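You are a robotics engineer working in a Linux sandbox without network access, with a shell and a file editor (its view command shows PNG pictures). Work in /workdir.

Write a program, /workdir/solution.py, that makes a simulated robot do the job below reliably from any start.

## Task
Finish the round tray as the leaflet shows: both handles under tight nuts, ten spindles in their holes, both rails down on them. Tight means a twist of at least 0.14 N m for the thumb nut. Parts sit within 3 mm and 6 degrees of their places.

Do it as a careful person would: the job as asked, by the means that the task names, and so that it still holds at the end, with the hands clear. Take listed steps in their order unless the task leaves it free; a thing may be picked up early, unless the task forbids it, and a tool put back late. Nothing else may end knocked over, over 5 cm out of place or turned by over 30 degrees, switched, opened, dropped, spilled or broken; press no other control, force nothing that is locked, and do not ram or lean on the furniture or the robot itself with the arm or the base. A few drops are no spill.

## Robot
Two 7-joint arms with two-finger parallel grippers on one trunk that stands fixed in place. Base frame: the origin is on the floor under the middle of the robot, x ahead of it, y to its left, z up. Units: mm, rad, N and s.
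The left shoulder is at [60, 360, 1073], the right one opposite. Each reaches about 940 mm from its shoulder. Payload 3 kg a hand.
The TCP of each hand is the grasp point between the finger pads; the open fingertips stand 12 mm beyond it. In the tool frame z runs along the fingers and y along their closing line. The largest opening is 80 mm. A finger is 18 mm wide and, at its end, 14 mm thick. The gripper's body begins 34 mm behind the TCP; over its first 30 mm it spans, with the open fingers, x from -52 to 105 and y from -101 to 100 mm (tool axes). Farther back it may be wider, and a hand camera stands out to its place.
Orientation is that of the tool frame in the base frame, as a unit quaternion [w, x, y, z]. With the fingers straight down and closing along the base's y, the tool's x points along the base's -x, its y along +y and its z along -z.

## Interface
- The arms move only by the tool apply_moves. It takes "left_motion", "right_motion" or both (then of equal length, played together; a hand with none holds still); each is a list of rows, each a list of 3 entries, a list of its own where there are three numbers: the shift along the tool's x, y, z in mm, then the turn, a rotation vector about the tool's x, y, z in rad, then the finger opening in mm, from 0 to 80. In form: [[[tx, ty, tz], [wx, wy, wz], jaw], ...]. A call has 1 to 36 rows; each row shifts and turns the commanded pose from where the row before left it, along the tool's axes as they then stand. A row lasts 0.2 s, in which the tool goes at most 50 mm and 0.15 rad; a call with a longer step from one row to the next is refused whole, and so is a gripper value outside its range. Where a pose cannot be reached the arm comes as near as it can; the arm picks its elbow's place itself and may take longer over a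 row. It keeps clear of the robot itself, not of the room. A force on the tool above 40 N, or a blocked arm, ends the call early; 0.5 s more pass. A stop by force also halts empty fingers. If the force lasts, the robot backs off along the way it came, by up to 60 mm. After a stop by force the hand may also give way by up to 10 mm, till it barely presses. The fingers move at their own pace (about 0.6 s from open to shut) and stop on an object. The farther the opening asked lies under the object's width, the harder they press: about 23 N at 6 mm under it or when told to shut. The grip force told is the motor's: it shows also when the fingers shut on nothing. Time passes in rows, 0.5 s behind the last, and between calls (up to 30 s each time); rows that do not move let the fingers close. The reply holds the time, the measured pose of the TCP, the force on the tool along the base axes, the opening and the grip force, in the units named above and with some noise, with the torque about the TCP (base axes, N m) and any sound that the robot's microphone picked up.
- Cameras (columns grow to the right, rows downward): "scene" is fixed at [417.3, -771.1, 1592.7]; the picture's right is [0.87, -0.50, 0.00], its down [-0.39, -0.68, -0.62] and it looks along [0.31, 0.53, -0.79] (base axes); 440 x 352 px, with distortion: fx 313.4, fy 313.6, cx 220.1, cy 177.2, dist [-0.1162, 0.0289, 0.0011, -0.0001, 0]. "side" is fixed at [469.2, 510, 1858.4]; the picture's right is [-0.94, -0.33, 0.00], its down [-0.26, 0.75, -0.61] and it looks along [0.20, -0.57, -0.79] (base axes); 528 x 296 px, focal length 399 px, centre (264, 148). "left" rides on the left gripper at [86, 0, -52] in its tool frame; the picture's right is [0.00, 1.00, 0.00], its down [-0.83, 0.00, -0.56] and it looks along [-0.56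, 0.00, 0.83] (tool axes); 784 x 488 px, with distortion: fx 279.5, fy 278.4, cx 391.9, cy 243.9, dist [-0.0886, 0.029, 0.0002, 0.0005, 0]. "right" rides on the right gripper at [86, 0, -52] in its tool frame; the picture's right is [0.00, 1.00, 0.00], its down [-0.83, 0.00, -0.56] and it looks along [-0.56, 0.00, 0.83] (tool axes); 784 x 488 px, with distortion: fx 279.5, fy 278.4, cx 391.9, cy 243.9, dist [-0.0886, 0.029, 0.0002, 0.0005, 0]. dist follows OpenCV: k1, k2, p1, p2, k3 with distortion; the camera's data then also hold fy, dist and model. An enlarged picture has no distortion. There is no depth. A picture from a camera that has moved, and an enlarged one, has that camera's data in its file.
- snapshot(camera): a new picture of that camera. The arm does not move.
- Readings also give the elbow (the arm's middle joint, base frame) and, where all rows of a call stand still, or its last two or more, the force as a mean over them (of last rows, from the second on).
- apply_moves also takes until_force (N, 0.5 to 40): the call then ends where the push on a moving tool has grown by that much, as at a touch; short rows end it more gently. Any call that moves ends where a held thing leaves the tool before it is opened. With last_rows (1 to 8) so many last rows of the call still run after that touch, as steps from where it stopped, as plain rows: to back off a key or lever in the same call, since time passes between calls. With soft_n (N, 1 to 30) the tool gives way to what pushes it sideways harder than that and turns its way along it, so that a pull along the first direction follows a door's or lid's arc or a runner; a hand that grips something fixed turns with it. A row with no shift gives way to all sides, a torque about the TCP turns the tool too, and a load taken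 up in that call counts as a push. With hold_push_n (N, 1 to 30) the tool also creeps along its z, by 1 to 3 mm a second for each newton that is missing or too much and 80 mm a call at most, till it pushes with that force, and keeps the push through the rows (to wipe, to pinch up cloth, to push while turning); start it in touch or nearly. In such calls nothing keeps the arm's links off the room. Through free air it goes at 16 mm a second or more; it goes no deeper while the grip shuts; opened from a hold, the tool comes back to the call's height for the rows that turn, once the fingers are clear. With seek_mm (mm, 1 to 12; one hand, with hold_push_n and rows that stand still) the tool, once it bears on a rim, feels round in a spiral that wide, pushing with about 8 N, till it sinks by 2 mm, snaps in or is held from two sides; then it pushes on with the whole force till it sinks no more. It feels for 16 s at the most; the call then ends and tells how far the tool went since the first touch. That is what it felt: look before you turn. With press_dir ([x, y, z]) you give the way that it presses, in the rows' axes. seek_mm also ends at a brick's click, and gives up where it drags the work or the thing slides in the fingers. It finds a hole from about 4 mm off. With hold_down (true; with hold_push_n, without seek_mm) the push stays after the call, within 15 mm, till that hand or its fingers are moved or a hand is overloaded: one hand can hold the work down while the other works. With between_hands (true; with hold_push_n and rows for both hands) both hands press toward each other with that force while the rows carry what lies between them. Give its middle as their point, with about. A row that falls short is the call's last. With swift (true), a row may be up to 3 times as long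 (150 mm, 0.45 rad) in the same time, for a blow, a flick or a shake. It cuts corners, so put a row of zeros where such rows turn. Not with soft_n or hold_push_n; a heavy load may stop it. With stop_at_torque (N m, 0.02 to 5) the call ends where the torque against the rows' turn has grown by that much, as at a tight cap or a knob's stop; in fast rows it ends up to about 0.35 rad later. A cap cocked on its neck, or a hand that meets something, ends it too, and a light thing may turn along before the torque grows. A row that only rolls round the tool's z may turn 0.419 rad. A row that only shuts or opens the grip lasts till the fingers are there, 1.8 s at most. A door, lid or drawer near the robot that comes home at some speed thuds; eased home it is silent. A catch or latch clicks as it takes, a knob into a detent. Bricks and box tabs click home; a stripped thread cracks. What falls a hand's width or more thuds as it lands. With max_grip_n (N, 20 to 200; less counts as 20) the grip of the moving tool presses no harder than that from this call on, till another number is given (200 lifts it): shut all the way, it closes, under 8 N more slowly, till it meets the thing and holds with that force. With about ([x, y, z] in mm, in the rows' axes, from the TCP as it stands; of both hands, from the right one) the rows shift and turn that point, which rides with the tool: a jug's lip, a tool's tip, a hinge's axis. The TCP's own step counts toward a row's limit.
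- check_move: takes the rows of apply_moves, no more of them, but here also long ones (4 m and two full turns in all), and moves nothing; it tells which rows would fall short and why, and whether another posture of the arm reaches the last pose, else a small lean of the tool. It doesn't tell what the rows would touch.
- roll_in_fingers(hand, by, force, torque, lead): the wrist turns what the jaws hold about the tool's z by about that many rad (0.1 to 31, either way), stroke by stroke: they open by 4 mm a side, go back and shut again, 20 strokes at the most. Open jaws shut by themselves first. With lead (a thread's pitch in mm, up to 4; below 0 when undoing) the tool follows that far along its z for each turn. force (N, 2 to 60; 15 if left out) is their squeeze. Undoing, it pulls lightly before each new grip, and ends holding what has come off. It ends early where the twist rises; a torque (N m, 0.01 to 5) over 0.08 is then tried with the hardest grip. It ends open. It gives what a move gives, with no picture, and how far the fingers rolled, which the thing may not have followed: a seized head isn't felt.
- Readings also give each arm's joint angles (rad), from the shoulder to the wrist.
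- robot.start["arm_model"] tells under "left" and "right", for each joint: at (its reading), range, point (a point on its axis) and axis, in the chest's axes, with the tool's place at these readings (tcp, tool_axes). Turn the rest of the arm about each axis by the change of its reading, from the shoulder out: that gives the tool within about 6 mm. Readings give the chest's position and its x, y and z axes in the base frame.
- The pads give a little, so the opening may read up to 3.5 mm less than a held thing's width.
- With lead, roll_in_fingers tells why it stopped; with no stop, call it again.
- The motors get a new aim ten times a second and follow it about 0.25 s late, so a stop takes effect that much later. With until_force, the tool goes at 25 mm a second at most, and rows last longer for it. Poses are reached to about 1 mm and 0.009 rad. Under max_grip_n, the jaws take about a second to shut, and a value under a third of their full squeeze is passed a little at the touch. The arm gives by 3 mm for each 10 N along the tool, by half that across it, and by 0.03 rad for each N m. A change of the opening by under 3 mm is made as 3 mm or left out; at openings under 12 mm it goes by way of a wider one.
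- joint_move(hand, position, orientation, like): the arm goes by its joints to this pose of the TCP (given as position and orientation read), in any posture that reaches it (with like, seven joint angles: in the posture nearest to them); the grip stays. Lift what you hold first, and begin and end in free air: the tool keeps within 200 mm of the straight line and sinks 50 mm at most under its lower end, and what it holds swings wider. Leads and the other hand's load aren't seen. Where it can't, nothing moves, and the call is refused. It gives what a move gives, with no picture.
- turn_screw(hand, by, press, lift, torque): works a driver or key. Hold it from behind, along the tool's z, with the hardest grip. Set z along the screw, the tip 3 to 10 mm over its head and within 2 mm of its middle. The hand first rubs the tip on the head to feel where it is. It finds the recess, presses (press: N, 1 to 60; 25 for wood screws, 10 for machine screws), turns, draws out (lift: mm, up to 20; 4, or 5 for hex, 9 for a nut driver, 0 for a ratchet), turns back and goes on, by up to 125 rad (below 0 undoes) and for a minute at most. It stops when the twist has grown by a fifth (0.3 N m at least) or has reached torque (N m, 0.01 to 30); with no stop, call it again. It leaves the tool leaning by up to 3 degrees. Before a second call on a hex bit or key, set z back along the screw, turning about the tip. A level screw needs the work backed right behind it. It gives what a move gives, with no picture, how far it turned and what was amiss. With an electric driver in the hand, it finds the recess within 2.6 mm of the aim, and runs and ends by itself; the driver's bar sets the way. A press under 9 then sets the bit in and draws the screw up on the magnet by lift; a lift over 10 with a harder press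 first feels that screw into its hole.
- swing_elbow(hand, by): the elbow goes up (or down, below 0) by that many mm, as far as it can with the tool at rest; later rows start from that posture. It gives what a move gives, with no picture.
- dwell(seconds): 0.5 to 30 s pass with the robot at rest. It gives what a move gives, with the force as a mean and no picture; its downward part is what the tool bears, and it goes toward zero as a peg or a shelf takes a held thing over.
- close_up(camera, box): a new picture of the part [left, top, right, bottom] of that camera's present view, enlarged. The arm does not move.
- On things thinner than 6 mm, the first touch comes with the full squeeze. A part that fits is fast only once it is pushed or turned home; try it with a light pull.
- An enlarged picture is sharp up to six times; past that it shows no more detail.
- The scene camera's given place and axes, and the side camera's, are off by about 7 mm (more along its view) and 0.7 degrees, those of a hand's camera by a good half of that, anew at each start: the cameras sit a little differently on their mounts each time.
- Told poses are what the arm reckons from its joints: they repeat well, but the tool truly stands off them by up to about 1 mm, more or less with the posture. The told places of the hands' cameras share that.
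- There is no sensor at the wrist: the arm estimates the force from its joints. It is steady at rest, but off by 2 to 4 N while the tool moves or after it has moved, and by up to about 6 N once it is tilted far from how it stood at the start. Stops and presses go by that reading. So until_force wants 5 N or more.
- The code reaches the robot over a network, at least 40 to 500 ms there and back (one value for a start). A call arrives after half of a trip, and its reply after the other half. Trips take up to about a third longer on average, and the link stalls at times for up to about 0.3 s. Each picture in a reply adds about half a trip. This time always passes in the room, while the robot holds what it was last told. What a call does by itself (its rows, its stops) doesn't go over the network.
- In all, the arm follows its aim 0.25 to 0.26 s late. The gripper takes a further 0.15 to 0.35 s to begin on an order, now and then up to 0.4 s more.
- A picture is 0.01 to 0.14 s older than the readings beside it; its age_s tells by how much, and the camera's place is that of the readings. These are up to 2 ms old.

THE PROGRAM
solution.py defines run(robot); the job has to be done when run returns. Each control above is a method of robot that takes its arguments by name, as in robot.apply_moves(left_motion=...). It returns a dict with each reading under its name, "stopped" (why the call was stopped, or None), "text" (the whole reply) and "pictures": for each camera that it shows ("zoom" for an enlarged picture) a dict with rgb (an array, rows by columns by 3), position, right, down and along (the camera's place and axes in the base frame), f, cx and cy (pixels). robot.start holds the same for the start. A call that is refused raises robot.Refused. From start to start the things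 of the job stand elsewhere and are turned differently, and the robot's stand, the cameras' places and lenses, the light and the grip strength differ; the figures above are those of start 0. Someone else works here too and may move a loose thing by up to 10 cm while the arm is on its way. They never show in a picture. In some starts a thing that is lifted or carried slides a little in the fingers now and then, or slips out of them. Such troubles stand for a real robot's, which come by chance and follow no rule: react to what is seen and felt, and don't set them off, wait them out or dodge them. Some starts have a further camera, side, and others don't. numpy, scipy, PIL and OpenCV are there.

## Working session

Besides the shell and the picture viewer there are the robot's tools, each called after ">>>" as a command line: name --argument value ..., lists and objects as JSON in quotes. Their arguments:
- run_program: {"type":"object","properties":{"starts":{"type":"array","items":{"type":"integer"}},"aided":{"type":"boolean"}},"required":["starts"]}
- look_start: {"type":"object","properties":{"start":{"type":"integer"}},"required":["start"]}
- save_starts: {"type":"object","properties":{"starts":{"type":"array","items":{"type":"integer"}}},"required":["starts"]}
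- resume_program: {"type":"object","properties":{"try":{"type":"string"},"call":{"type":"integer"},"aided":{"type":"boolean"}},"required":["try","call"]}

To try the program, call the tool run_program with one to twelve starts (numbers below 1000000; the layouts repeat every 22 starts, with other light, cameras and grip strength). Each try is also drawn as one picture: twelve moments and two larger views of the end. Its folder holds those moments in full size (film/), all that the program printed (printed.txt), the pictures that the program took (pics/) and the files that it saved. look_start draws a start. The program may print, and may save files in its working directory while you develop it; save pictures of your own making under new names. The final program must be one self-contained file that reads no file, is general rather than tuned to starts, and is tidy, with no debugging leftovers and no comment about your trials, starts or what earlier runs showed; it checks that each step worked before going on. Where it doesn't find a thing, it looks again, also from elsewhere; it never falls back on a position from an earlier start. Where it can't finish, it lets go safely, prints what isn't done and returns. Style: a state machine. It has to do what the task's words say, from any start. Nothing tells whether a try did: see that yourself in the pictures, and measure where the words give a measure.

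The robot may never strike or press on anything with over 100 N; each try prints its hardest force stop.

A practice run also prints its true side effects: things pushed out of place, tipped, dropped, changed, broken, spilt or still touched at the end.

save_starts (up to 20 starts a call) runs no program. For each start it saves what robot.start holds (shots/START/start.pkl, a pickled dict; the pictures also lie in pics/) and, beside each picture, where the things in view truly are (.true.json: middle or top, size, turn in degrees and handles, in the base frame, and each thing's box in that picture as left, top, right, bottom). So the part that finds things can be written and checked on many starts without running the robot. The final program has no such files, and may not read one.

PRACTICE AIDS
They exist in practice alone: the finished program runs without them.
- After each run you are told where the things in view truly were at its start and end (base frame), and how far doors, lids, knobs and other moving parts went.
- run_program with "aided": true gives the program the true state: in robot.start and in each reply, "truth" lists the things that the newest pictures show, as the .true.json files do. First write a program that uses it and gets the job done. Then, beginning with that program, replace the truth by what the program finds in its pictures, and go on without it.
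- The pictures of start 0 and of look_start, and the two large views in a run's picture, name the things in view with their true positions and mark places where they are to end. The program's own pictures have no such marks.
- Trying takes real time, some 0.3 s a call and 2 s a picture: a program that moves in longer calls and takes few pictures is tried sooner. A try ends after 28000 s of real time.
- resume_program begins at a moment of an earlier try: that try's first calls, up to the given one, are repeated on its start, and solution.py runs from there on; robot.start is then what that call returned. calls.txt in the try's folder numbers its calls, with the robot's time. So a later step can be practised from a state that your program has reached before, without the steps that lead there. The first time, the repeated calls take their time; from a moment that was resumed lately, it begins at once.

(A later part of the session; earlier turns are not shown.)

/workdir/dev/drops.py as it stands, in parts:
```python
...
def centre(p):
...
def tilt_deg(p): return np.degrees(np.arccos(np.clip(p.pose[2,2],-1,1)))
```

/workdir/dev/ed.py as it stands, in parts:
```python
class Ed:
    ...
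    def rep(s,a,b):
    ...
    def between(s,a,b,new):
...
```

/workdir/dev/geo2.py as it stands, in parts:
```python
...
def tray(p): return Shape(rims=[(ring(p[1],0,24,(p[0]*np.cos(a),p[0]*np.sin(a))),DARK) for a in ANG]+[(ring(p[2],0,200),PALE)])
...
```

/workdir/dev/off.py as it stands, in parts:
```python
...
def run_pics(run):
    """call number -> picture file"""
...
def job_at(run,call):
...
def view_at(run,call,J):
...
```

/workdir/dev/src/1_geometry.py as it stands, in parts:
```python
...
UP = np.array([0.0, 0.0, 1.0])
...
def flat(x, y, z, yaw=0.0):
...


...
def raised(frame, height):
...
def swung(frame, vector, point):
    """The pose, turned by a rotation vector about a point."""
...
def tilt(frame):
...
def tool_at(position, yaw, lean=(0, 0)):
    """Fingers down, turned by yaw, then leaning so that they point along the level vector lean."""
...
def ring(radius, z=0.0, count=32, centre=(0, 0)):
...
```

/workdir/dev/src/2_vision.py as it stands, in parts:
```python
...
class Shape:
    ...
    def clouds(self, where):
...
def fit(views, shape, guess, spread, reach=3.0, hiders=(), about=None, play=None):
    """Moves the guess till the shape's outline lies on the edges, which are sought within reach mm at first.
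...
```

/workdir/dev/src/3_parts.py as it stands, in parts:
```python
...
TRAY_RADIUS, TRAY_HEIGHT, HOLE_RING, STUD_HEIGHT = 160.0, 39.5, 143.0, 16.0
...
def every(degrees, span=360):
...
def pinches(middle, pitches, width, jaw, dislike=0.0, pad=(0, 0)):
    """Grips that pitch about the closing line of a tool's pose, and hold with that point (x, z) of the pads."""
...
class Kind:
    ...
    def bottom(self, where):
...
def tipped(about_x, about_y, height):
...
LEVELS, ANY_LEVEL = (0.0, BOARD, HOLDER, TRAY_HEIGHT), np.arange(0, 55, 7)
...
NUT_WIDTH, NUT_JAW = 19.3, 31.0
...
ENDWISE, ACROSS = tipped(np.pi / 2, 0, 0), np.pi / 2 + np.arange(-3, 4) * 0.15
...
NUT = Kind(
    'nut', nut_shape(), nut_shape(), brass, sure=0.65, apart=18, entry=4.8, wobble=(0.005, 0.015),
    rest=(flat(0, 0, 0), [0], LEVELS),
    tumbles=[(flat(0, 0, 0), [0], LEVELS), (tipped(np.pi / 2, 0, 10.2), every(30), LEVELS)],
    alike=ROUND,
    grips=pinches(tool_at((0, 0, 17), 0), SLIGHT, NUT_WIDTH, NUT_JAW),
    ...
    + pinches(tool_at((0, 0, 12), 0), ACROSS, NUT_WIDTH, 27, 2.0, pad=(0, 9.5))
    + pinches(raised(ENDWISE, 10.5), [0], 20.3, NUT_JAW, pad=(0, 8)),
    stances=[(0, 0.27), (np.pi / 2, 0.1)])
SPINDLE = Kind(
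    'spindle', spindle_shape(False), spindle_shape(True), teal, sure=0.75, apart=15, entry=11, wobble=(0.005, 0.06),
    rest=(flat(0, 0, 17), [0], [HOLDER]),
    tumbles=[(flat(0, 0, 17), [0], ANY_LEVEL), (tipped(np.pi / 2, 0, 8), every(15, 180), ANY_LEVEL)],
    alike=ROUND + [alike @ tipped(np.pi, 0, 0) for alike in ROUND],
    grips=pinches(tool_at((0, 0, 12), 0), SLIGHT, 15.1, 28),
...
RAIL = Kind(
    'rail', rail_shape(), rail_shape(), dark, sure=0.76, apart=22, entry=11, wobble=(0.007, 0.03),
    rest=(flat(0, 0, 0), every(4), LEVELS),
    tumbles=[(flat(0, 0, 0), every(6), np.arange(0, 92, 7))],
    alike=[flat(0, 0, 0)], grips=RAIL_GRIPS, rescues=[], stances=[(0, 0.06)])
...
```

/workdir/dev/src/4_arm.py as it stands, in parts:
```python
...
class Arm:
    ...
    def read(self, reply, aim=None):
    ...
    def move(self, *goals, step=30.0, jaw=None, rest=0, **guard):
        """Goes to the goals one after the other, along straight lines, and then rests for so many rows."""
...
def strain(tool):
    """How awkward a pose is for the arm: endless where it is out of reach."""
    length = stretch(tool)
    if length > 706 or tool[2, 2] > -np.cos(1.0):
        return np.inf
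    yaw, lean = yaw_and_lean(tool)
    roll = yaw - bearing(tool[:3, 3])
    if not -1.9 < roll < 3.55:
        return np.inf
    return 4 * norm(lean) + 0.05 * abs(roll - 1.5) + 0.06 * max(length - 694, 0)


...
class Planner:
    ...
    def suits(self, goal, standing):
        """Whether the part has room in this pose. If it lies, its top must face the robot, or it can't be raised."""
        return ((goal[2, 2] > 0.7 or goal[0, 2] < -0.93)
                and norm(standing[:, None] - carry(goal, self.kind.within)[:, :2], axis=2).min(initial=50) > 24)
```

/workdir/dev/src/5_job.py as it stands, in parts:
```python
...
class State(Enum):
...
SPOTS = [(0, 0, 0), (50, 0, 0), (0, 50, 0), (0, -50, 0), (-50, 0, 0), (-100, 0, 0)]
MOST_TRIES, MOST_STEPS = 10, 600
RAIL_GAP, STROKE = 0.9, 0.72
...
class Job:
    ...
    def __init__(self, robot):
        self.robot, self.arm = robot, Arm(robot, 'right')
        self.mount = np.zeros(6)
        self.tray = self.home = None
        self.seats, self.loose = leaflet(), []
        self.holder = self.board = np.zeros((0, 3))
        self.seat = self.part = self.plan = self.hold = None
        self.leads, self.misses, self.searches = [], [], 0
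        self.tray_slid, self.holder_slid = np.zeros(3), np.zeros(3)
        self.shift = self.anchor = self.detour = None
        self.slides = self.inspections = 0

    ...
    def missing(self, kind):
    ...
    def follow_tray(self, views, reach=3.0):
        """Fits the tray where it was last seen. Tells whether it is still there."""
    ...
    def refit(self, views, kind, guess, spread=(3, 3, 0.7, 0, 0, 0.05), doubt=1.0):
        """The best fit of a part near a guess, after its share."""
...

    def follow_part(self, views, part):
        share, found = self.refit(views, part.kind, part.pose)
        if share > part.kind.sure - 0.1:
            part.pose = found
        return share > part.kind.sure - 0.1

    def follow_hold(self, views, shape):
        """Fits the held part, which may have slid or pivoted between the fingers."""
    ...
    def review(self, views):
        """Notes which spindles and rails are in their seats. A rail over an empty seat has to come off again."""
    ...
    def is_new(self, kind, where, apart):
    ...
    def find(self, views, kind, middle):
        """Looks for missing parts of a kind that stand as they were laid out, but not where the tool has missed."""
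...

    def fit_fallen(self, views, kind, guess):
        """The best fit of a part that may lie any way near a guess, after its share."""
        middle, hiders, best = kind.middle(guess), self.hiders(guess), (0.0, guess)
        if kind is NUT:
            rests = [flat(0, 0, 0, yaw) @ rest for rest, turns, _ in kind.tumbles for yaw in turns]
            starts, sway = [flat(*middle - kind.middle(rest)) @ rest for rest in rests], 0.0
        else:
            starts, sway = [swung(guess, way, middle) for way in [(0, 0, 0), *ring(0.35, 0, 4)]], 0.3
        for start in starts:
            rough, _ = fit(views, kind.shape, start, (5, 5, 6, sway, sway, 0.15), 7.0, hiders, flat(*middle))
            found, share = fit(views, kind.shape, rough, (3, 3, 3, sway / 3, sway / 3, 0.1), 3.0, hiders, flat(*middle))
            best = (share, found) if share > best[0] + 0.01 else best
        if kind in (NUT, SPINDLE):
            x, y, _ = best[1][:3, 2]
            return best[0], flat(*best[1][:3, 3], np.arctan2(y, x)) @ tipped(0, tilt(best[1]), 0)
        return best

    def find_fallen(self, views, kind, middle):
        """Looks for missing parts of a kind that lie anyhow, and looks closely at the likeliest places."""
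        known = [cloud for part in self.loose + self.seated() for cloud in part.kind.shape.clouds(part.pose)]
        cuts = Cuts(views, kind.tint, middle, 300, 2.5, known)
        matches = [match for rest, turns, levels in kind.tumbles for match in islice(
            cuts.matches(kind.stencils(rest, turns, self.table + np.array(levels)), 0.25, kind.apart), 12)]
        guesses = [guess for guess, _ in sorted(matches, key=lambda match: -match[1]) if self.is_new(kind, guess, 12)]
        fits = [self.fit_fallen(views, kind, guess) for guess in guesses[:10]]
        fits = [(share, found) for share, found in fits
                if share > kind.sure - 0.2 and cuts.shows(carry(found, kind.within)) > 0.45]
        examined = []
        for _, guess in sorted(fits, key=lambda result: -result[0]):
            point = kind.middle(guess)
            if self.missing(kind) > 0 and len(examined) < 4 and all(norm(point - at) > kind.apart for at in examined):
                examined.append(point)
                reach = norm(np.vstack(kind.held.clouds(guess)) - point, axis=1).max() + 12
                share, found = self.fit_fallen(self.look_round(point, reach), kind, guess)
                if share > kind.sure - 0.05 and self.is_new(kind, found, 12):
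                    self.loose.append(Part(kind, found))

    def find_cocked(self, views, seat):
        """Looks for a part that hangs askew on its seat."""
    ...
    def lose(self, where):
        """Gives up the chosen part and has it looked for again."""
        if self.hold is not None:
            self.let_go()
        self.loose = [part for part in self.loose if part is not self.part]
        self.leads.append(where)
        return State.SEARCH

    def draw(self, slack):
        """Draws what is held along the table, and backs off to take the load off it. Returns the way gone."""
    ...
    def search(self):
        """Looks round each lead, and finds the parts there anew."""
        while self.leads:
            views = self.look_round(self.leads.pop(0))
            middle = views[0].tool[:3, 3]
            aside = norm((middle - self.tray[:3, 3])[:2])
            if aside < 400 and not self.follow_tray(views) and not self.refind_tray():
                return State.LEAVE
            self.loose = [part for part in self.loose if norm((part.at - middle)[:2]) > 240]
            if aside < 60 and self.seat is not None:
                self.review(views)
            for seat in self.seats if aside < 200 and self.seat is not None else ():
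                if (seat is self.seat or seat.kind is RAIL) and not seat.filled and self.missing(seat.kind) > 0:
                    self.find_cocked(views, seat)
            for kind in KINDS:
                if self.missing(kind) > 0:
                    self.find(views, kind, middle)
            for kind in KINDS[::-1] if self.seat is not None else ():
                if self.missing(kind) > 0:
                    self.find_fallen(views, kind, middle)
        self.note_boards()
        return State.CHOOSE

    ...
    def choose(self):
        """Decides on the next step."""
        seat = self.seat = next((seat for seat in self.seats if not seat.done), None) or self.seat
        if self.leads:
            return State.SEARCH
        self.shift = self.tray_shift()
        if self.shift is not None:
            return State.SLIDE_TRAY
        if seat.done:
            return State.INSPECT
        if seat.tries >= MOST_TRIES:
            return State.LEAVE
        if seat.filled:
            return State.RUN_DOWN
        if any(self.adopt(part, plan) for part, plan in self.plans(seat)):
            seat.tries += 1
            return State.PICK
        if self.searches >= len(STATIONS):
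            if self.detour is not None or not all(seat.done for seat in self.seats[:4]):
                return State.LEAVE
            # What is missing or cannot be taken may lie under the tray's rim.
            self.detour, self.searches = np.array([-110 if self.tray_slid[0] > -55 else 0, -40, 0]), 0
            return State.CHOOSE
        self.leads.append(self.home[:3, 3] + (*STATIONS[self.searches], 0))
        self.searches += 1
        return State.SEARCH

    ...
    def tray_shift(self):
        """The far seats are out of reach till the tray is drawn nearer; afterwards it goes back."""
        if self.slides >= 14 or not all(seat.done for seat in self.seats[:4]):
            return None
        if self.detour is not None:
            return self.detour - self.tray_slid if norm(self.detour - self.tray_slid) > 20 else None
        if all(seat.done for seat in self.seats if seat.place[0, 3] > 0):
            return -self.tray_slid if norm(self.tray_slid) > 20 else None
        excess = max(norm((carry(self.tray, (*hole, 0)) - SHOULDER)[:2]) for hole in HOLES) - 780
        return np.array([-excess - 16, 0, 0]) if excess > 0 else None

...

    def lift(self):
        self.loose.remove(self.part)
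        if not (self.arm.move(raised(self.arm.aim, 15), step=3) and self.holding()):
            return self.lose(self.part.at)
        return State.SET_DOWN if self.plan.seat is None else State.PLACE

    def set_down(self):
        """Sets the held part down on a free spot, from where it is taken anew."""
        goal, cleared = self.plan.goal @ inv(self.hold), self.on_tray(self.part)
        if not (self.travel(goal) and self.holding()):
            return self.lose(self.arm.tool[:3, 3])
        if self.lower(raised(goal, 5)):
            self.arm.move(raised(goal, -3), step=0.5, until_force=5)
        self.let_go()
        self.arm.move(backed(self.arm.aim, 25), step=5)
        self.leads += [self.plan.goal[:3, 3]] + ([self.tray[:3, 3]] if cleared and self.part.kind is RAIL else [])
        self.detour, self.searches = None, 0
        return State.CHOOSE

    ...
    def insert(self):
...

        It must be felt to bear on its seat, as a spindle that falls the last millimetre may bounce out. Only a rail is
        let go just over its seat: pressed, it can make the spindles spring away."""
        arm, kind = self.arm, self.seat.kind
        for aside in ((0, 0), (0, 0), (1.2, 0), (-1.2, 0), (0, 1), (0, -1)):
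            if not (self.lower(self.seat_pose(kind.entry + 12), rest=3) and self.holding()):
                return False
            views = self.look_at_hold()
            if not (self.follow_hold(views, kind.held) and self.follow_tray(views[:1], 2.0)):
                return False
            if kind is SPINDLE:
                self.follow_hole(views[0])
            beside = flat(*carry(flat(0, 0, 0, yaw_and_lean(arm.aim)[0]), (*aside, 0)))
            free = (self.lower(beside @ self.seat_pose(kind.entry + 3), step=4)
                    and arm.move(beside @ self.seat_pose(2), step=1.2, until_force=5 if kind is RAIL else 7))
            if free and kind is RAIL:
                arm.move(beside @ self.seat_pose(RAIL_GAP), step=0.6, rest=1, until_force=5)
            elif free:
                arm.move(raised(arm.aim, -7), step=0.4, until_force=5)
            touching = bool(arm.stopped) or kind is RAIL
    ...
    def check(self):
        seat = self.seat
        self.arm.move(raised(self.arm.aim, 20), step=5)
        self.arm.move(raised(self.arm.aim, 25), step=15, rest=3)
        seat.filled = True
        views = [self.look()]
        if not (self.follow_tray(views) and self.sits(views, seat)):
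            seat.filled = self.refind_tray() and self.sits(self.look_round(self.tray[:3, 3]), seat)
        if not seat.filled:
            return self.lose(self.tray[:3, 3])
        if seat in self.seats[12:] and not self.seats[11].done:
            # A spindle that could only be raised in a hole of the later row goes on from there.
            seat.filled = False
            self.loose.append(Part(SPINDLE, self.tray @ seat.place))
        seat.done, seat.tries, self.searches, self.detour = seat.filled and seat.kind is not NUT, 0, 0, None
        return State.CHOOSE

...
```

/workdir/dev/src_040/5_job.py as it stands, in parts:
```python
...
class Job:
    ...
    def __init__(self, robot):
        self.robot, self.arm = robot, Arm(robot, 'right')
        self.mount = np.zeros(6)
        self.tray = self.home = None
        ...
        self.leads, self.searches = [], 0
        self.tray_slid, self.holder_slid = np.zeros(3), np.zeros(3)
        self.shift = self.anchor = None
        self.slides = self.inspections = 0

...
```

```bash
cd /workdir/dev; cat > /tmp/e3.py <<'EOF'
exec(open('/workdir/dev/ed.py').read())
with Ed('src/3_parts.py') as e:
    e.rep("""    tumbles=[(flat(0, 0, 0), [0], LEVELS), (tipped(np.pi / 2, 0, 10.2), every(30), LEVELS)],
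""","""    tumbles=[(flat(0, 0, 0), [0], LEVELS), (tipped(np.pi, 0, 21), [0], LEVELS),
             (tipped(np.pi / 2, 0, 10.2), every(30), LEVELS)],
""")
    e.rep("""    + pinches(raised(ENDWISE, 10.5), [0], 20.3, NUT_JAW, pad=(0, 8)),
    stances=[(0, 0.27), (np.pi / 2, 0.1)])""","""    + pinches(tool_at((0, 0, 9.5), 0), np.pi + np.arange(-6, 7) * 0.15, NUT_WIDTH, 27, 2.0, pad=(0, 9.5))
    + pinches(raised(ENDWISE, 10.5), [0], 20.3, NUT_JAW, pad=(0, 8)),
    stances=[(0, 0.27), (np.pi / 2, 0.25), (np.pi, 0.1)])""")
with Ed('src/4_arm.py') as e:
    e.rep("(goal[2, 2] > 0.7 or goal[0, 2] < -0.93)","(abs(goal[2, 2]) > 0.7 or goal[0, 2] < -0.9)")
    e.rep("return 4 * norm(lean) + 0.05","return 4 * norm(lean) + 3 * min(tool[2, 0], 0) ** 2 + 0.05")
with Ed('src/5_job.py') as e:
    e.rep('''    def follow_part(self, views, part):
        share, found = self.refit(views, part.kind, part.pose)
        if share > part.kind.sure - 0.1:
            part.pose = found
        return share > part.kind.sure - 0.1
''','''    def follow_part(self, views, part, doubt=0.2):
        """Fits a part where it was last seen. Tells whether it is still there."""
        share, found = self.refit(views, part.kind, part.pose)
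        if share > part.kind.sure - doubt:
            part.pose = found
        return share > part.kind.sure - doubt
''')
    e.between('''    def fit_fallen(self''','''    def find_fallen(self''','''    def fit_fallen(self, views, kind, guess):
        """The best fit of a part that may lie any way near a guess, after its share."""
        middle, hiders, fits = kind.middle(guess), self.hiders(guess), []
        if kind is NUT:
            rests = [flat(0, 0, 0, yaw) @ rest for rest, turns, _ in kind.tumbles for yaw in turns]
            starts, sway = [flat(*middle - kind.middle(rest)) @ rest for rest in rests], 0.0
        else:
            starts, sway = [swung(guess, way, middle) for way in [(0, 0, 0), *ring(0.35, 0, 4)]], 0.3
        for start in starts:
            rough, _ = fit(views, kind.shape, start, (5, 5, 6, sway, sway, 0.15), 7.0, hiders, flat(*middle))
            found, share = fit(views, kind.shape, rough, (3, 3, 3, sway / 3, sway / 3, 0.1), 3.0, hiders, flat(*middle))
            # Only its height tells whether a nut stands on its foot or on its head.
            afloat = abs(kind.bottom(found) - self.table - np.array(LEVELS)).min() if kind is NUT else 0
            fits.append((share - 0.025 * min(afloat, 3.5) - 0.001 * len(fits), share, found))
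        _, share, found = max(fits, key=lambda result: result[0])
        if kind in (NUT, SPINDLE):
            found = flat(*found[:3, 3], np.arctan2(found[1, 2], found[0, 2])) @ tipped(0, tilt(found), 0)
        return share, found

''')
    e.rep("if share > kind.sure - 0.05 and self.is_new(kind, found, 12):","if share > kind.sure - (0.2 if kind in (NUT, SPINDLE) else 0.05) and self.is_new(kind, found, 12):")
    e.rep('''            self.loose = [part for part in self.loose if norm((part.at - middle)[:2]) > 240]
''','''            self.loose = [part for part in self.loose
                          if norm((part.at - middle)[:2]) > 240 or self.follow_part(views, part, 0.05)]
''')
    e.rep('''                if self.missing(kind) > 0:
                    self.find(views, kind, middle)
''','''                if self.missing(kind) > 0 and (kind is not NUT or self.seat is None):
                    self.find(views, kind, middle)
''')
    e.rep('''    def lift(self):
        self.loose.remove(self.part)
''','''    def lift(self):
        """Lifts the part, after drawing it out from under the tray's rim if it lies there."""
        self.loose.remove(self.part)
        points = np.vstack(self.part.kind.held.clouds(self.part.pose)) - self.tray[:3, 3]
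        covered = TRAY_RADIUS + 8 - norm(points[points[:, 2] < -15, :2], axis=1).min(initial=np.inf)
        if covered > 0:
            outward = points.mean(0) * (1, 1, 0)
            self.arm.move(flat(*covered * outward / norm(outward) + 2 * UP) @ self.arm.aim, step=3, until_force=10)
''')
    e.rep('''            if not (self.follow_hold(views, kind.held) and self.follow_tray(views[:1], 2.0)):
                return False
            if kind is SPINDLE:
''','''            # A camera that hangs low sees the tray's top edge on, so that the look from above has to do.
            low = arm.tool[2, 0] < -0.4
            if not (self.follow_hold(views, kind.held) and (self.follow_tray(views[:1], 2.0) or low)):
                return False
            if kind is SPINDLE:
''')
    e.rep('''            if self.detour is not None or not all(seat.done for seat in self.seats[:4]):
                return State.LEAVE
            # What is missing or cannot be taken may lie under the tray's rim.
            self.detour, self.searches = np.array([-110 if self.tray_slid[0] > -55 else 0, -40, 0]), 0
            return State.CHOOSE
''','''            if self.detour == len(DETOURS) or not all(seat.done for seat in self.seats[:4]):
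                return State.LEAVE
            # What is missing or cannot be taken may lie under the tray.
            self.detour, self.searches = self.detour + 1, 0
            return State.CHOOSE
''')
    e.rep('''        if self.detour is not None:
            return self.detour - self.tray_slid if norm(self.detour - self.tray_slid) > 20 else None
''','''        if self.detour:
            way = DETOURS[self.detour - 1] - self.tray_slid
            return way if norm(way) > 20 else None
''')
    e.rep("self.shift = self.anchor = self.detour = None\n        self.slides = self.inspections = 0","self.shift = self.anchor = None\n        self.slides = self.detour = self.inspections = 0")
    e.rep("self.detour, self.searches = None, 0\n","self.detour = self.searches = 0\n")
    e.rep("self.searches, self.detour = seat.filled and seat.kind is not NUT, 0, 0, None","self.searches, self.detour = seat.filled and seat.kind is not NUT, 0, 0, 0")
    e.rep("MOST_TRIES, MOST_STEPS","DETOURS = [(-110, -65, 0), (0, -65, 0)]\nMOST_TRIES, MOST_STEPS")
EOF
python3 /tmp/e3.py; cat > tmp/c1.py <<'EOF'
exec(open('/workdir/dev/drops.py').read())
for run,c in (('034_start29',811),('037_start38',838)):
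    J=job_at(run,c); P=run_pics(run); calls=[k for k in P if k>c][:4]; J.hold=None; J.misses=[]
    V=[view_at(run,k,J) for k in calls]; J.look_round=lambda p,h=None:V; mid=V[0].tool[:3,3]
    J.follow_tray(V); J.review(V); print(run,mid.round(),J.tray[:3,3].round(),''.join('x' if s.filled else '.' for s in J.seats))
    J.loose=[]; J.find_cocked(V,J.seats[17]); print(' cocked',[(centre(p).round(),round(tilt_deg(p))) for p in J.loose])
    J.loose=[]; J.find_fallen(V,RAIL,mid); J.find_fallen(V,SPINDLE,mid); print(' fallen',[(p.kind.name,centre(p).round(),round(tilt_deg(p))) for p in J.loose])
    cv2.imwrite(f'/tmp/c_{run}.png',np.hstack([draw(v,[(p.kind.shape,p.pose) for p in J.loose]) for v in V[:2]]))
cv2.imwrite('/tmp/a.png',np.vstack([cv2.imread(f'/tmp/c_{r}.png') for r in ('034_start29','037_start38')]))
EOF
python3 tmp/c1.py
```

```text
034_start29 [ 759. -539.  950.] [ 745. -283.  760.] xxxxxxxxxxxxxx.xx.
 cocked []
 fallen [('rail', array([ 748., -622.,  736.]), 0)]
037_start38 [ 596. -285.  950.] [ 738. -288.  760.] xxxxxx............
 cocked []
 fallen [('spindle', array([ 730., -272.,  768.]), 91), ('spindle', array([ 889., -292.,  777.]), 2), ('spindle', array([ 877., -398.,  762.]), 116), ('spindle', array([ 865., -390.,  774.]), 138)]
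```

View /tmp/a.png

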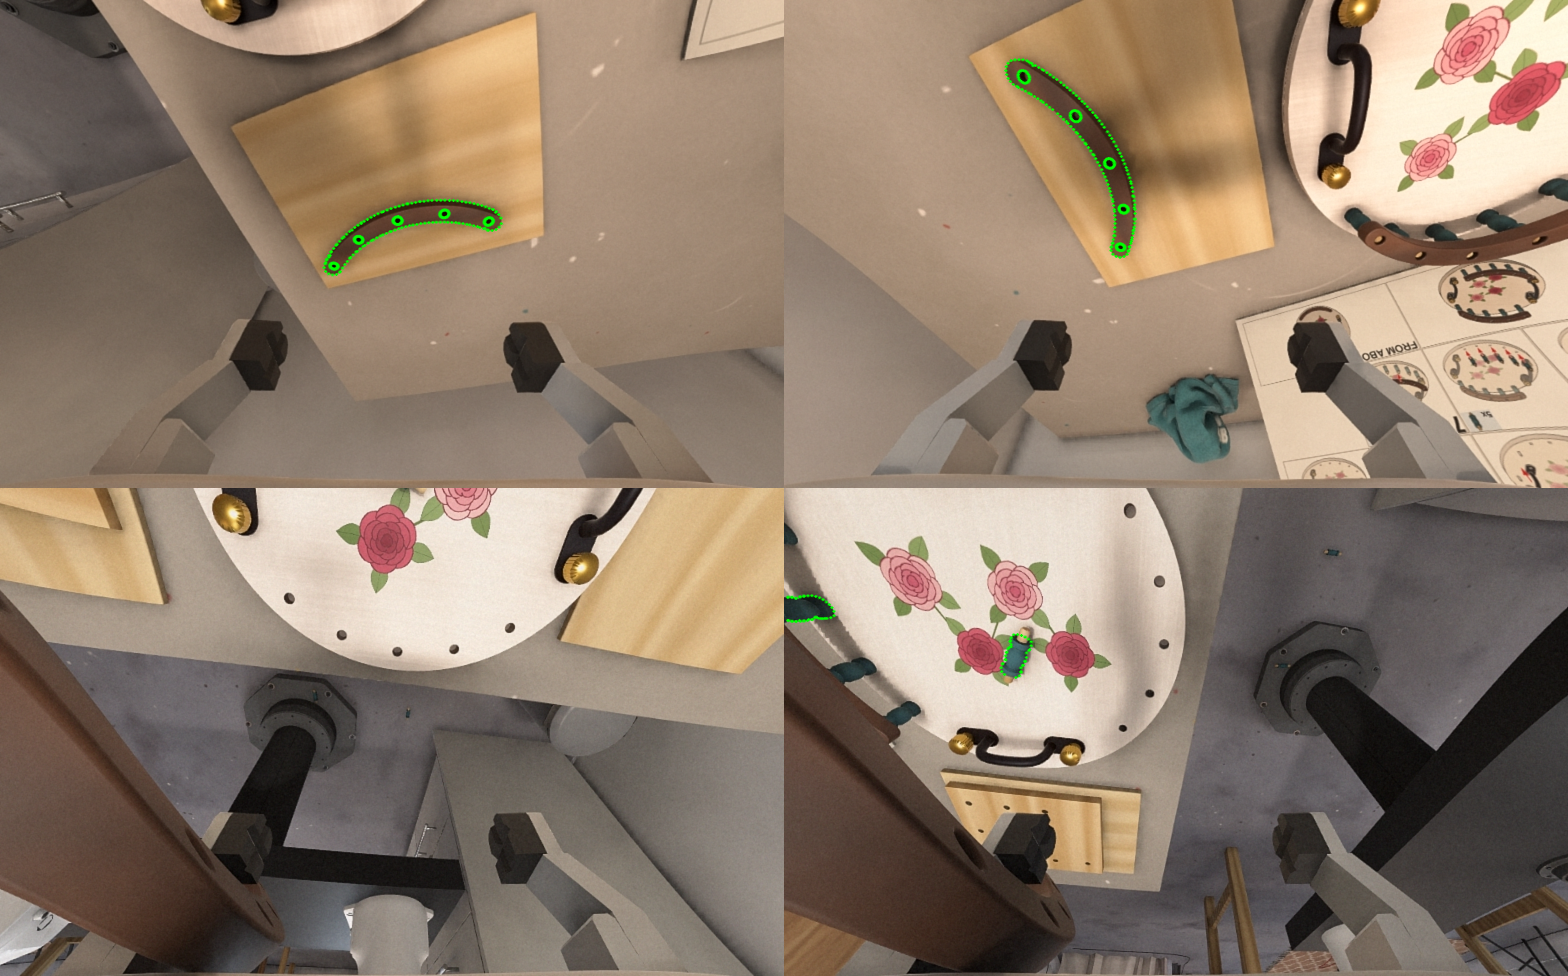

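```bash
cd /workdir; wc -l dev/src/*.py; cat dev/src/1_geometry.py dev/src/2_vision.py
```

```text
  112 dev/src/1_geometry.py
  231 dev/src/2_vision.py
  240 dev/src/3_parts.py
  186 dev/src/4_arm.py
  764 dev/src/5_job.py
 1533 total
"""Finishes the round tray in the leaflet's order: handles, nuts, far spindles and rail, near spindles and rail.

The right arm does the work and sees with its hand camera; the left arm keeps out of the way.
Poses are 4 x 4 matrices in the base frame unless said otherwise. Units are mm, rad and N.
"""
from dataclasses import dataclass
from enum import Enum, auto
from functools import cache
from itertools import islice, product

import cv2
import numpy as np
from numpy.linalg import inv, norm
from scipy.spatial.transform import Rotation

# ---------------------------------------------------------------- geometry

SHOULDER = np.array([60.0, -360.0, 1073.0])
FINGERS_DOWN = np.diag([-1.0, 1.0, -1.0])
UP = np.array([0.0, 0.0, 1.0])


def turn(vector):
    return Rotation.from_rotvec(vector).as_matrix()


def pose(rotation, position=(0, 0, 0)):
    out = np.eye(4)
    out[:3, :3], out[:3, 3] = rotation, position
    return out


def flat(x, y, z, yaw=0.0):
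    return pose(turn([0, 0, yaw]), (x, y, z))


def nudge(six):
    """The pose given by a shift and a rotation vector."""
    return pose(turn(six[3:]), six[:3])


def offset(start, end):
    """The shift and the rotation vector that lead from one pose to another, in the axes of the first."""
    step = inv(start) @ end
    return np.concatenate([step[:3, 3], Rotation.from_matrix(step[:3, :3]).as_rotvec()])


def carry(frame, points):
    return np.asarray(points, float) @ frame[:3, :3].T + frame[:3, 3]


def raised(frame, height):
    return flat(0, 0, height) @ frame


def swung(frame, vector, point):
    """The pose, turned by a rotation vector about a point."""
    return pose(turn(vector), point) @ flat(*-point) @ frame


def tilt(frame):
    return np.arccos(np.clip(frame[2, 2], -1, 1))


def heading(frame):
    return np.arctan2(frame[1, 0], frame[0, 0])


def bearing(point):
    """The direction in which a point lies from the right shoulder."""
    return np.arctan2(point[1] - SHOULDER[1], point[0] - SHOULDER[0])


def tool_at(position, yaw, lean=(0, 0)):
    """Fingers down, turned by yaw, then leaning so that they point along the level vector lean."""
    return pose(turn([lean[1], -lean[0], 0]) @ turn([0, 0, yaw]) @ FINGERS_DOWN, position)


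def yaw_and_lean(tool):
    """The inverse of tool_at, with the yaw counted so that the wrist need not pass its stop."""
    along = tool[:3, 2]
    level = max(np.hypot(along[0], along[1]), 1e-9)
    lean = along[:2] / level * np.arctan2(level, -along[2])
    yaw = heading(turn([-lean[1], lean[0], 0]) @ tool[:3, :3] @ FINGERS_DOWN)
    stop = bearing(tool[:3, 3]) - 2.3
    return stop + (yaw - stop) % (2 * np.pi), lean


def between(start, end, step):
    """The poses of the tool on the straight way from one to another, a row apart."""
    first, last = (np.hstack([frame[:3, 3], *yaw_and_lean(frame)]) for frame in (start, end))
    way = last - first
    count = int(np.ceil(max(norm(way[:3]) / step, (abs(way[3]) + norm(way[4:])) / 0.13, 1) - 1e-6))
    return [tool_at(at[:3], at[3], at[4:]) for at in np.linspace(first, last, count + 1)[1:]]


def backed(tool, distance):
    """The tool, drawn back as steeply as it can be without moving along its closing line."""
    way = UP - tool[2, 1] * tool[:3, 1]
    return flat(*distance * way / norm(way)) @ tool


def ring(radius, z=0.0, count=32, centre=(0, 0)):
    angles = np.arange(count) * 2 * np.pi / count
    return np.column_stack([centre[0] + radius * np.cos(angles), centre[1] + radius * np.sin(angles),
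                            np.full(count, float(z))])


def block(xs, ys, zs):
    return np.array(list(product(xs, ys, zs)), float)


# ---------------------------------------------------------------- seeing

CAMERA = pose(turn([0, -np.arcsin(0.5626), 0]) @ turn([0, 0, np.pi / 2]), (86.5, 0, -52.15))


class Shape:
    """Convex solids and level rims. Each has a tone: the mix of red, green and blue that falls at its outline.

    A solid with no tone only hides what is behind it."""

    def __init__(self, solids=(), rims=()):
        self.solids, self.rims = list(solids), list(rims)

    def clouds(self, where):
        return [carry(where, cloud) for cloud, _ in self.solids]


def finger_clouds(opening):
    """The fingers as convex solids in the tool's axes."""
    half, clouds = opening / 2, []
    for side in (1, -1):
        clouds.append(block((-10, 10), (side * (half - 0.3), side * (half + 15)), (-11, 11.5)))
        clouds.append(np.vstack([block((-10, 10), (side * (half + 6), side * (half + 16)), (-8,)),
                                 block((-12, 12), (side * (half + 12), side * (half + 28)), (-28, -45))]))
    return clouds


class View:
    """A picture of the hand camera. The mount tells how the camera truly sits, against its told place."""

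    def __init__(self, picture, mount, opening):
        u, _, vt = np.linalg.svd(np.column_stack([picture[axis] for axis in ('right', 'down', 'along')]))
        self.told = pose(u @ vt, picture['position'])
        self.tool = self.told @ inv(CAMERA)
        self.focal = np.array([picture['f'], picture.get('fy', picture['f'])])
        self.centre = np.array([picture['cx'], picture['cy']])
        self.dist = np.array(picture.get('dist', np.zeros(5)), float)
        self.rgb = np.asarray(picture['rgb'], np.float32)
        self.fingers = [carry(self.tool, cloud) for cloud in finger_clouds(opening)]
        self.remount(mount)

    def remount(self, mount):
        self.mount = mount
        self.inward = inv(self.told @ nudge(mount))

    def depth(self, points):
        return carry(self.inward, points)[..., 2]

    def project(self, points):
        inside = carry(self.inward, points)
        x, y = (np.clip(inside[..., k] / np.maximum(inside[..., 2], 1.0), -8, 8) for k in (0, 1))
        k1, k2, p1, p2, k3 = self.dist
        r2 = np.minimum(x * x + y * y, 4.0)
        gain = 1 + r2 * (k1 + r2 * (k2 + r2 * k3))
        bent = np.stack([x * gain + 2 * p1 * x * y + p2 * (r2 + 2 * x * x),
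                         y * gain + 2 * p2 * x * y + p1 * (r2 + 2 * y * y)], -1)
        return bent * self.focal + self.centre

    def project_each(self, clouds):
        return np.split(self.project(np.vstack(clouds)), np.cumsum(list(map(len, clouds)))[:-1]) if clouds else []

    def clear_of(self, clouds, margin):
        """A mask that is 1 where none of the convex clouds shows, nor the picture's border."""
        mask = np.zeros(self.rgb.shape[:2], np.uint8)
        mask[3:-3, 3:-3] = 1
        for pixels in self.project_each(clouds):
            cv2.fillConvexPoly(mask, cv2.convexHull((pixels * 16).astype(np.int32)), 0, shift=4)
        return cv2.erode(mask, np.ones((2 * margin + 1,) * 2, np.uint8))


def sample(image, pixels, way=cv2.INTER_LINEAR):
    pixels = np.atleast_2d(pixels[..., 0]).astype(np.float32), np.atleast_2d(pixels[..., 1]).astype(np.float32)
    return cv2.remap(image, *pixels, way, borderMode=cv2.BORDER_CONSTANT)


def lit(mask, pixels):
    return sample(mask, pixels, cv2.INTER_NEAREST)[0] > 0 if len(pixels) else np.zeros(0, bool)


def outline(view, shape, where, spacing=4.0):
    """The points of a shape that lie on its outline in a view, with the outline's normals and tones there."""
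    clouds, pieces = shape.clouds(where), []
    beside = view.clear_of(clouds, 0)
    for (cloud, tone), pixels in zip(shape.solids, view.project_each(clouds)):
        if tone is None:
            continue
        order = cv2.convexHull(pixels.astype(np.float32), returnPoints=False).ravel()
        sides = pixels[np.roll(order, -1)] - pixels[order]
        lengths = np.maximum(norm(sides, axis=1), 1e-9)
        ends = np.cumsum(lengths)
        marks = np.arange(spacing / 2, min(ends[-1], 4000), spacing)
        side = np.searchsorted(ends, marks)
        share = ((ends[side] - marks) / lengths[side])[:, None]
        points = cloud[order[side]] * share + cloud[np.roll(order, -1)[side]] * (1 - share)
        normals = sides[side, ::-1] * (1, -1) / lengths[side, None]
        outside = pixels[order[side]] + sides[side] * (1 - share) + 1.5 * normals
        pieces.append((points, normals, tone, lit(beside, outside)))
    if shape.rims:
        level = shape.rims[0][0][0, 2]
        bare = view.clear_of([c for (own, _), c in zip(shape.solids, clouds) if own[:, 2].min() > level - 0.5], 1)
    for loop, tone in shape.rims:
        pixels = view.project(carry(where, loop))
        along = np.roll(pixels, -1, 0) - np.roll(pixels, 1, 0)
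        normals = along[:, ::-1] * (1, -1) / np.maximum(norm(along, axis=1), 1e-9)[:, None]
        pieces.append((loop, normals * np.sign(((pixels - pixels.mean(0)) * normals).sum()), tone, lit(bare, pixels)))
    return [np.vstack(column) for column in zip(*[(points[keep], normals[keep], np.tile(tone, (keep.sum(), 1)))
                                                  for points, normals, tone, keep in pieces])]


def edges(view, pixels, normals, tones, reach):
    """How far along each normal the edge lies at which the tone falls, and whether there is one."""
    step = max(0.4, reach / 16)
    half = int(np.ceil(reach / step)) + 3
    offsets = np.arange(-half, half + 1) * step
    across = normals[:, ::-1] * (1, -1)
    lines = pixels[:, None] + offsets[None, :, None] * normals[:, None]
    last = np.array(view.rgb.shape[1::-1]) - 2.5
    colour = sum(sample(view.rgb, np.clip(lines + shift * across[:, None], 1.5, last), cv2.INTER_CUBIC)
                 for shift in (-1, 0, 1)) / 3
    level = (colour * tones[:, None]).sum(2)
    fall = (level[:, :-4] + level[:, 1:-3] - level[:, 3:-1] - level[:, 4:]) / (6 * step)
    offsets = offsets[2:-2]
    peak = (fall[:, 1:-1] >= fall[:, :-2]) & (fall[:, 1:-1] > fall[:, 2:])
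    merit = peak * fall[:, 1:-1] * (1 - 0.5 * (offsets[1:-1] / (reach + step)) ** 2)
    best, rows = merit.argmax(1) + 1, np.arange(len(pixels))
    before, top, after = (fall[rows, best + k] for k in (-1, 0, 1))
    between = np.clip(0.5 * (before - after) / np.minimum(before - 2 * top + after, -1e-6), -1, 1)
    return offsets[best] + step * between, merit.max(1) > 0.6 + 0.012 * colour.mean(2).max(1)


def fit(views, shape, guess, spread, reach=3.0, hiders=(), about=None, play=None):
    """Moves the guess till the shape's outline lies on the edges, which are sought within reach mm at first.

    The spread tells how far it may shift along and turn about the axes of the pose about (else: level axes).
    With play, the views' mount is moved too. Returns the pose and the share of the outline that is borne out."""
    about = flat(*guess[:3, 3]) if about is None else about
    local = inv(about) @ guess
    spread = np.maximum(np.concatenate([spread, () if play is None else play]), 1e-6)
    change, share, mount = np.zeros(len(spread)), 0.0, views[0].mount
    masks = [view.clear_of([*view.fingers, *hiders], 2) for view in views]

    def placed(values):
        if play is not None:
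            for view in views:
                view.remount(mount + values[6:])
        return about @ nudge(values[:6]) @ local

    def misses(values):
        where = placed(values)
        return np.concatenate([(view.project(carry(where, points)) * normals).sum(1) - edge
                               for view, points, normals, edge in seen])

    for span in [*np.geomspace(reach, 0.6, 6), 0.6]:
        where, seen, found, width = placed(change), [], [], []
        for view, mask in zip(views, masks):
            points, normals, tones = outline(view, shape, where)
            pixels, depths = view.project(carry(where, points)), view.depth(carry(where, points))
            keep = lit(mask, pixels) & (depths > 20)
            if keep.sum() >= 6:
                band = max(span * view.focal[0] / np.median(depths[keep]), 1.5)
                offsets, clear = edges(view, pixels[keep], normals[keep], tones[keep], band)
                seen.append((view, points[keep], normals[keep], (pixels * normals).sum(1)[keep] + offsets))
                found.append(clear)
                width.append(np.full(len(clear), band))
        if not seen:
            return guess, 0.0
        found, width, miss = np.concatenate(found), np.concatenate(width), misses(change)
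        slope = np.column_stack([(misses(change + 1e-4 * unit) - miss) / 1e-4 for unit in np.eye(len(change))])
        step = np.zeros(len(change))
        for softness in (1.0, 0.5, 0.3, 0.3):
            weight = found / (1 + ((miss + slope @ step) / (softness * width)) ** 2) ** 2 / (0.8 * width) ** 2
            step = np.linalg.solve(slope.T @ (slope * weight[:, None]) + np.diag(spread ** -2.0),
                                   -slope.T @ (weight * miss) - change / spread ** 2)
        change = change + step
        share = float(np.mean(found & (abs(miss + slope @ step) < 0.6 * width)))
    return placed(change), share


class Cuts:
    """Level cuts through the room round a point, each telling how much the views show of a tint there.

    Where a known solid shows, the tint counts half."""

    def __init__(self, views, tint, middle, half, pitch, known=()):
        self.pitch, self.made = pitch, {}
        steps = np.arange(-half, half + pitch, pitch)
        self.grid = np.stack(np.meshgrid(middle[0] + steps, middle[1] + steps, indexing='ij'), -1)
        self.sources = [(view, np.float32(tint(view.rgb) * (1 + view.clear_of(known, 1)) / 2), view.clear_of(view.fingers, 3))
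                        for view in views]

    def cut(self, z):
        z = 2 * round(z / 2)
        if z not in self.made:
            points = np.dstack([self.grid, np.full(self.grid.shape[:2], z)])
            total, weights = 0.0, 0.0
            for view, image, mask in self.sources:
                pixels, rays = view.project(points), points - view.told[:3, 3]
                steep = np.clip(-rays[..., 2] / norm(rays, axis=-1) - 0.45, 0, 0.3)
                weight = sample(mask, pixels, cv2.INTER_NEAREST) * steep
                total, weights = total + weight * sample(image, pixels), weights + weight
            self.made[z] = (total / np.maximum(weights, 0.15)).astype(np.float32)
        return self.made[z]

    def mean_at(self, points):
        """For each place of the grid, the mean tint at these points, whose x and y count from that place."""
        size, total = len(self.grid), np.zeros(self.grid.shape[:2], np.float32)
        for x, y, z in points:
            i, j = round(x / self.pitch), round(y / self.pitch)
            total[max(-i, 0):size - max(i, 0), max(-j, 0):size - max(j, 0)] += \
                self.cut(z)[max(i, 0):size - max(-i, 0), max(j, 0):size - max(-j, 0)]
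        return total / len(points)

    def shows(self, points):
        """The mean tint at these points."""
        cells = np.clip(((points[:, :2] - self.grid[0, 0]) / self.pitch).round().astype(int), 0, len(self.grid) - 1)
        return np.mean([self.cut(z)[i, j] for z, (i, j) in zip(points[:, 2], cells)])

    def matches(self, stencils, least, apart):
        """The places where a stencil fits, best first. A stencil is a pose, points within it and points round it."""
        best, which = np.zeros(self.grid.shape[:2], np.float32), np.zeros(self.grid.shape[:2], int)
        for index, (frame, within, around) in enumerate(stencils):
            score = self.mean_at(carry(frame, within)) - self.mean_at(carry(frame, around))
            which[score > best] = index
            best = np.maximum(best, score)
        smooth = cv2.GaussianBlur(best, (0, 0), 1.5) * (best > least)
        while smooth.any():
            spot = np.unravel_index(smooth.argmax(), best.shape)
            yield flat(*self.grid[spot], 0) @ stencils[which[spot]][0], best[spot]
            smooth[norm(self.grid - self.grid[spot], axis=-1) < apart] = 0
```

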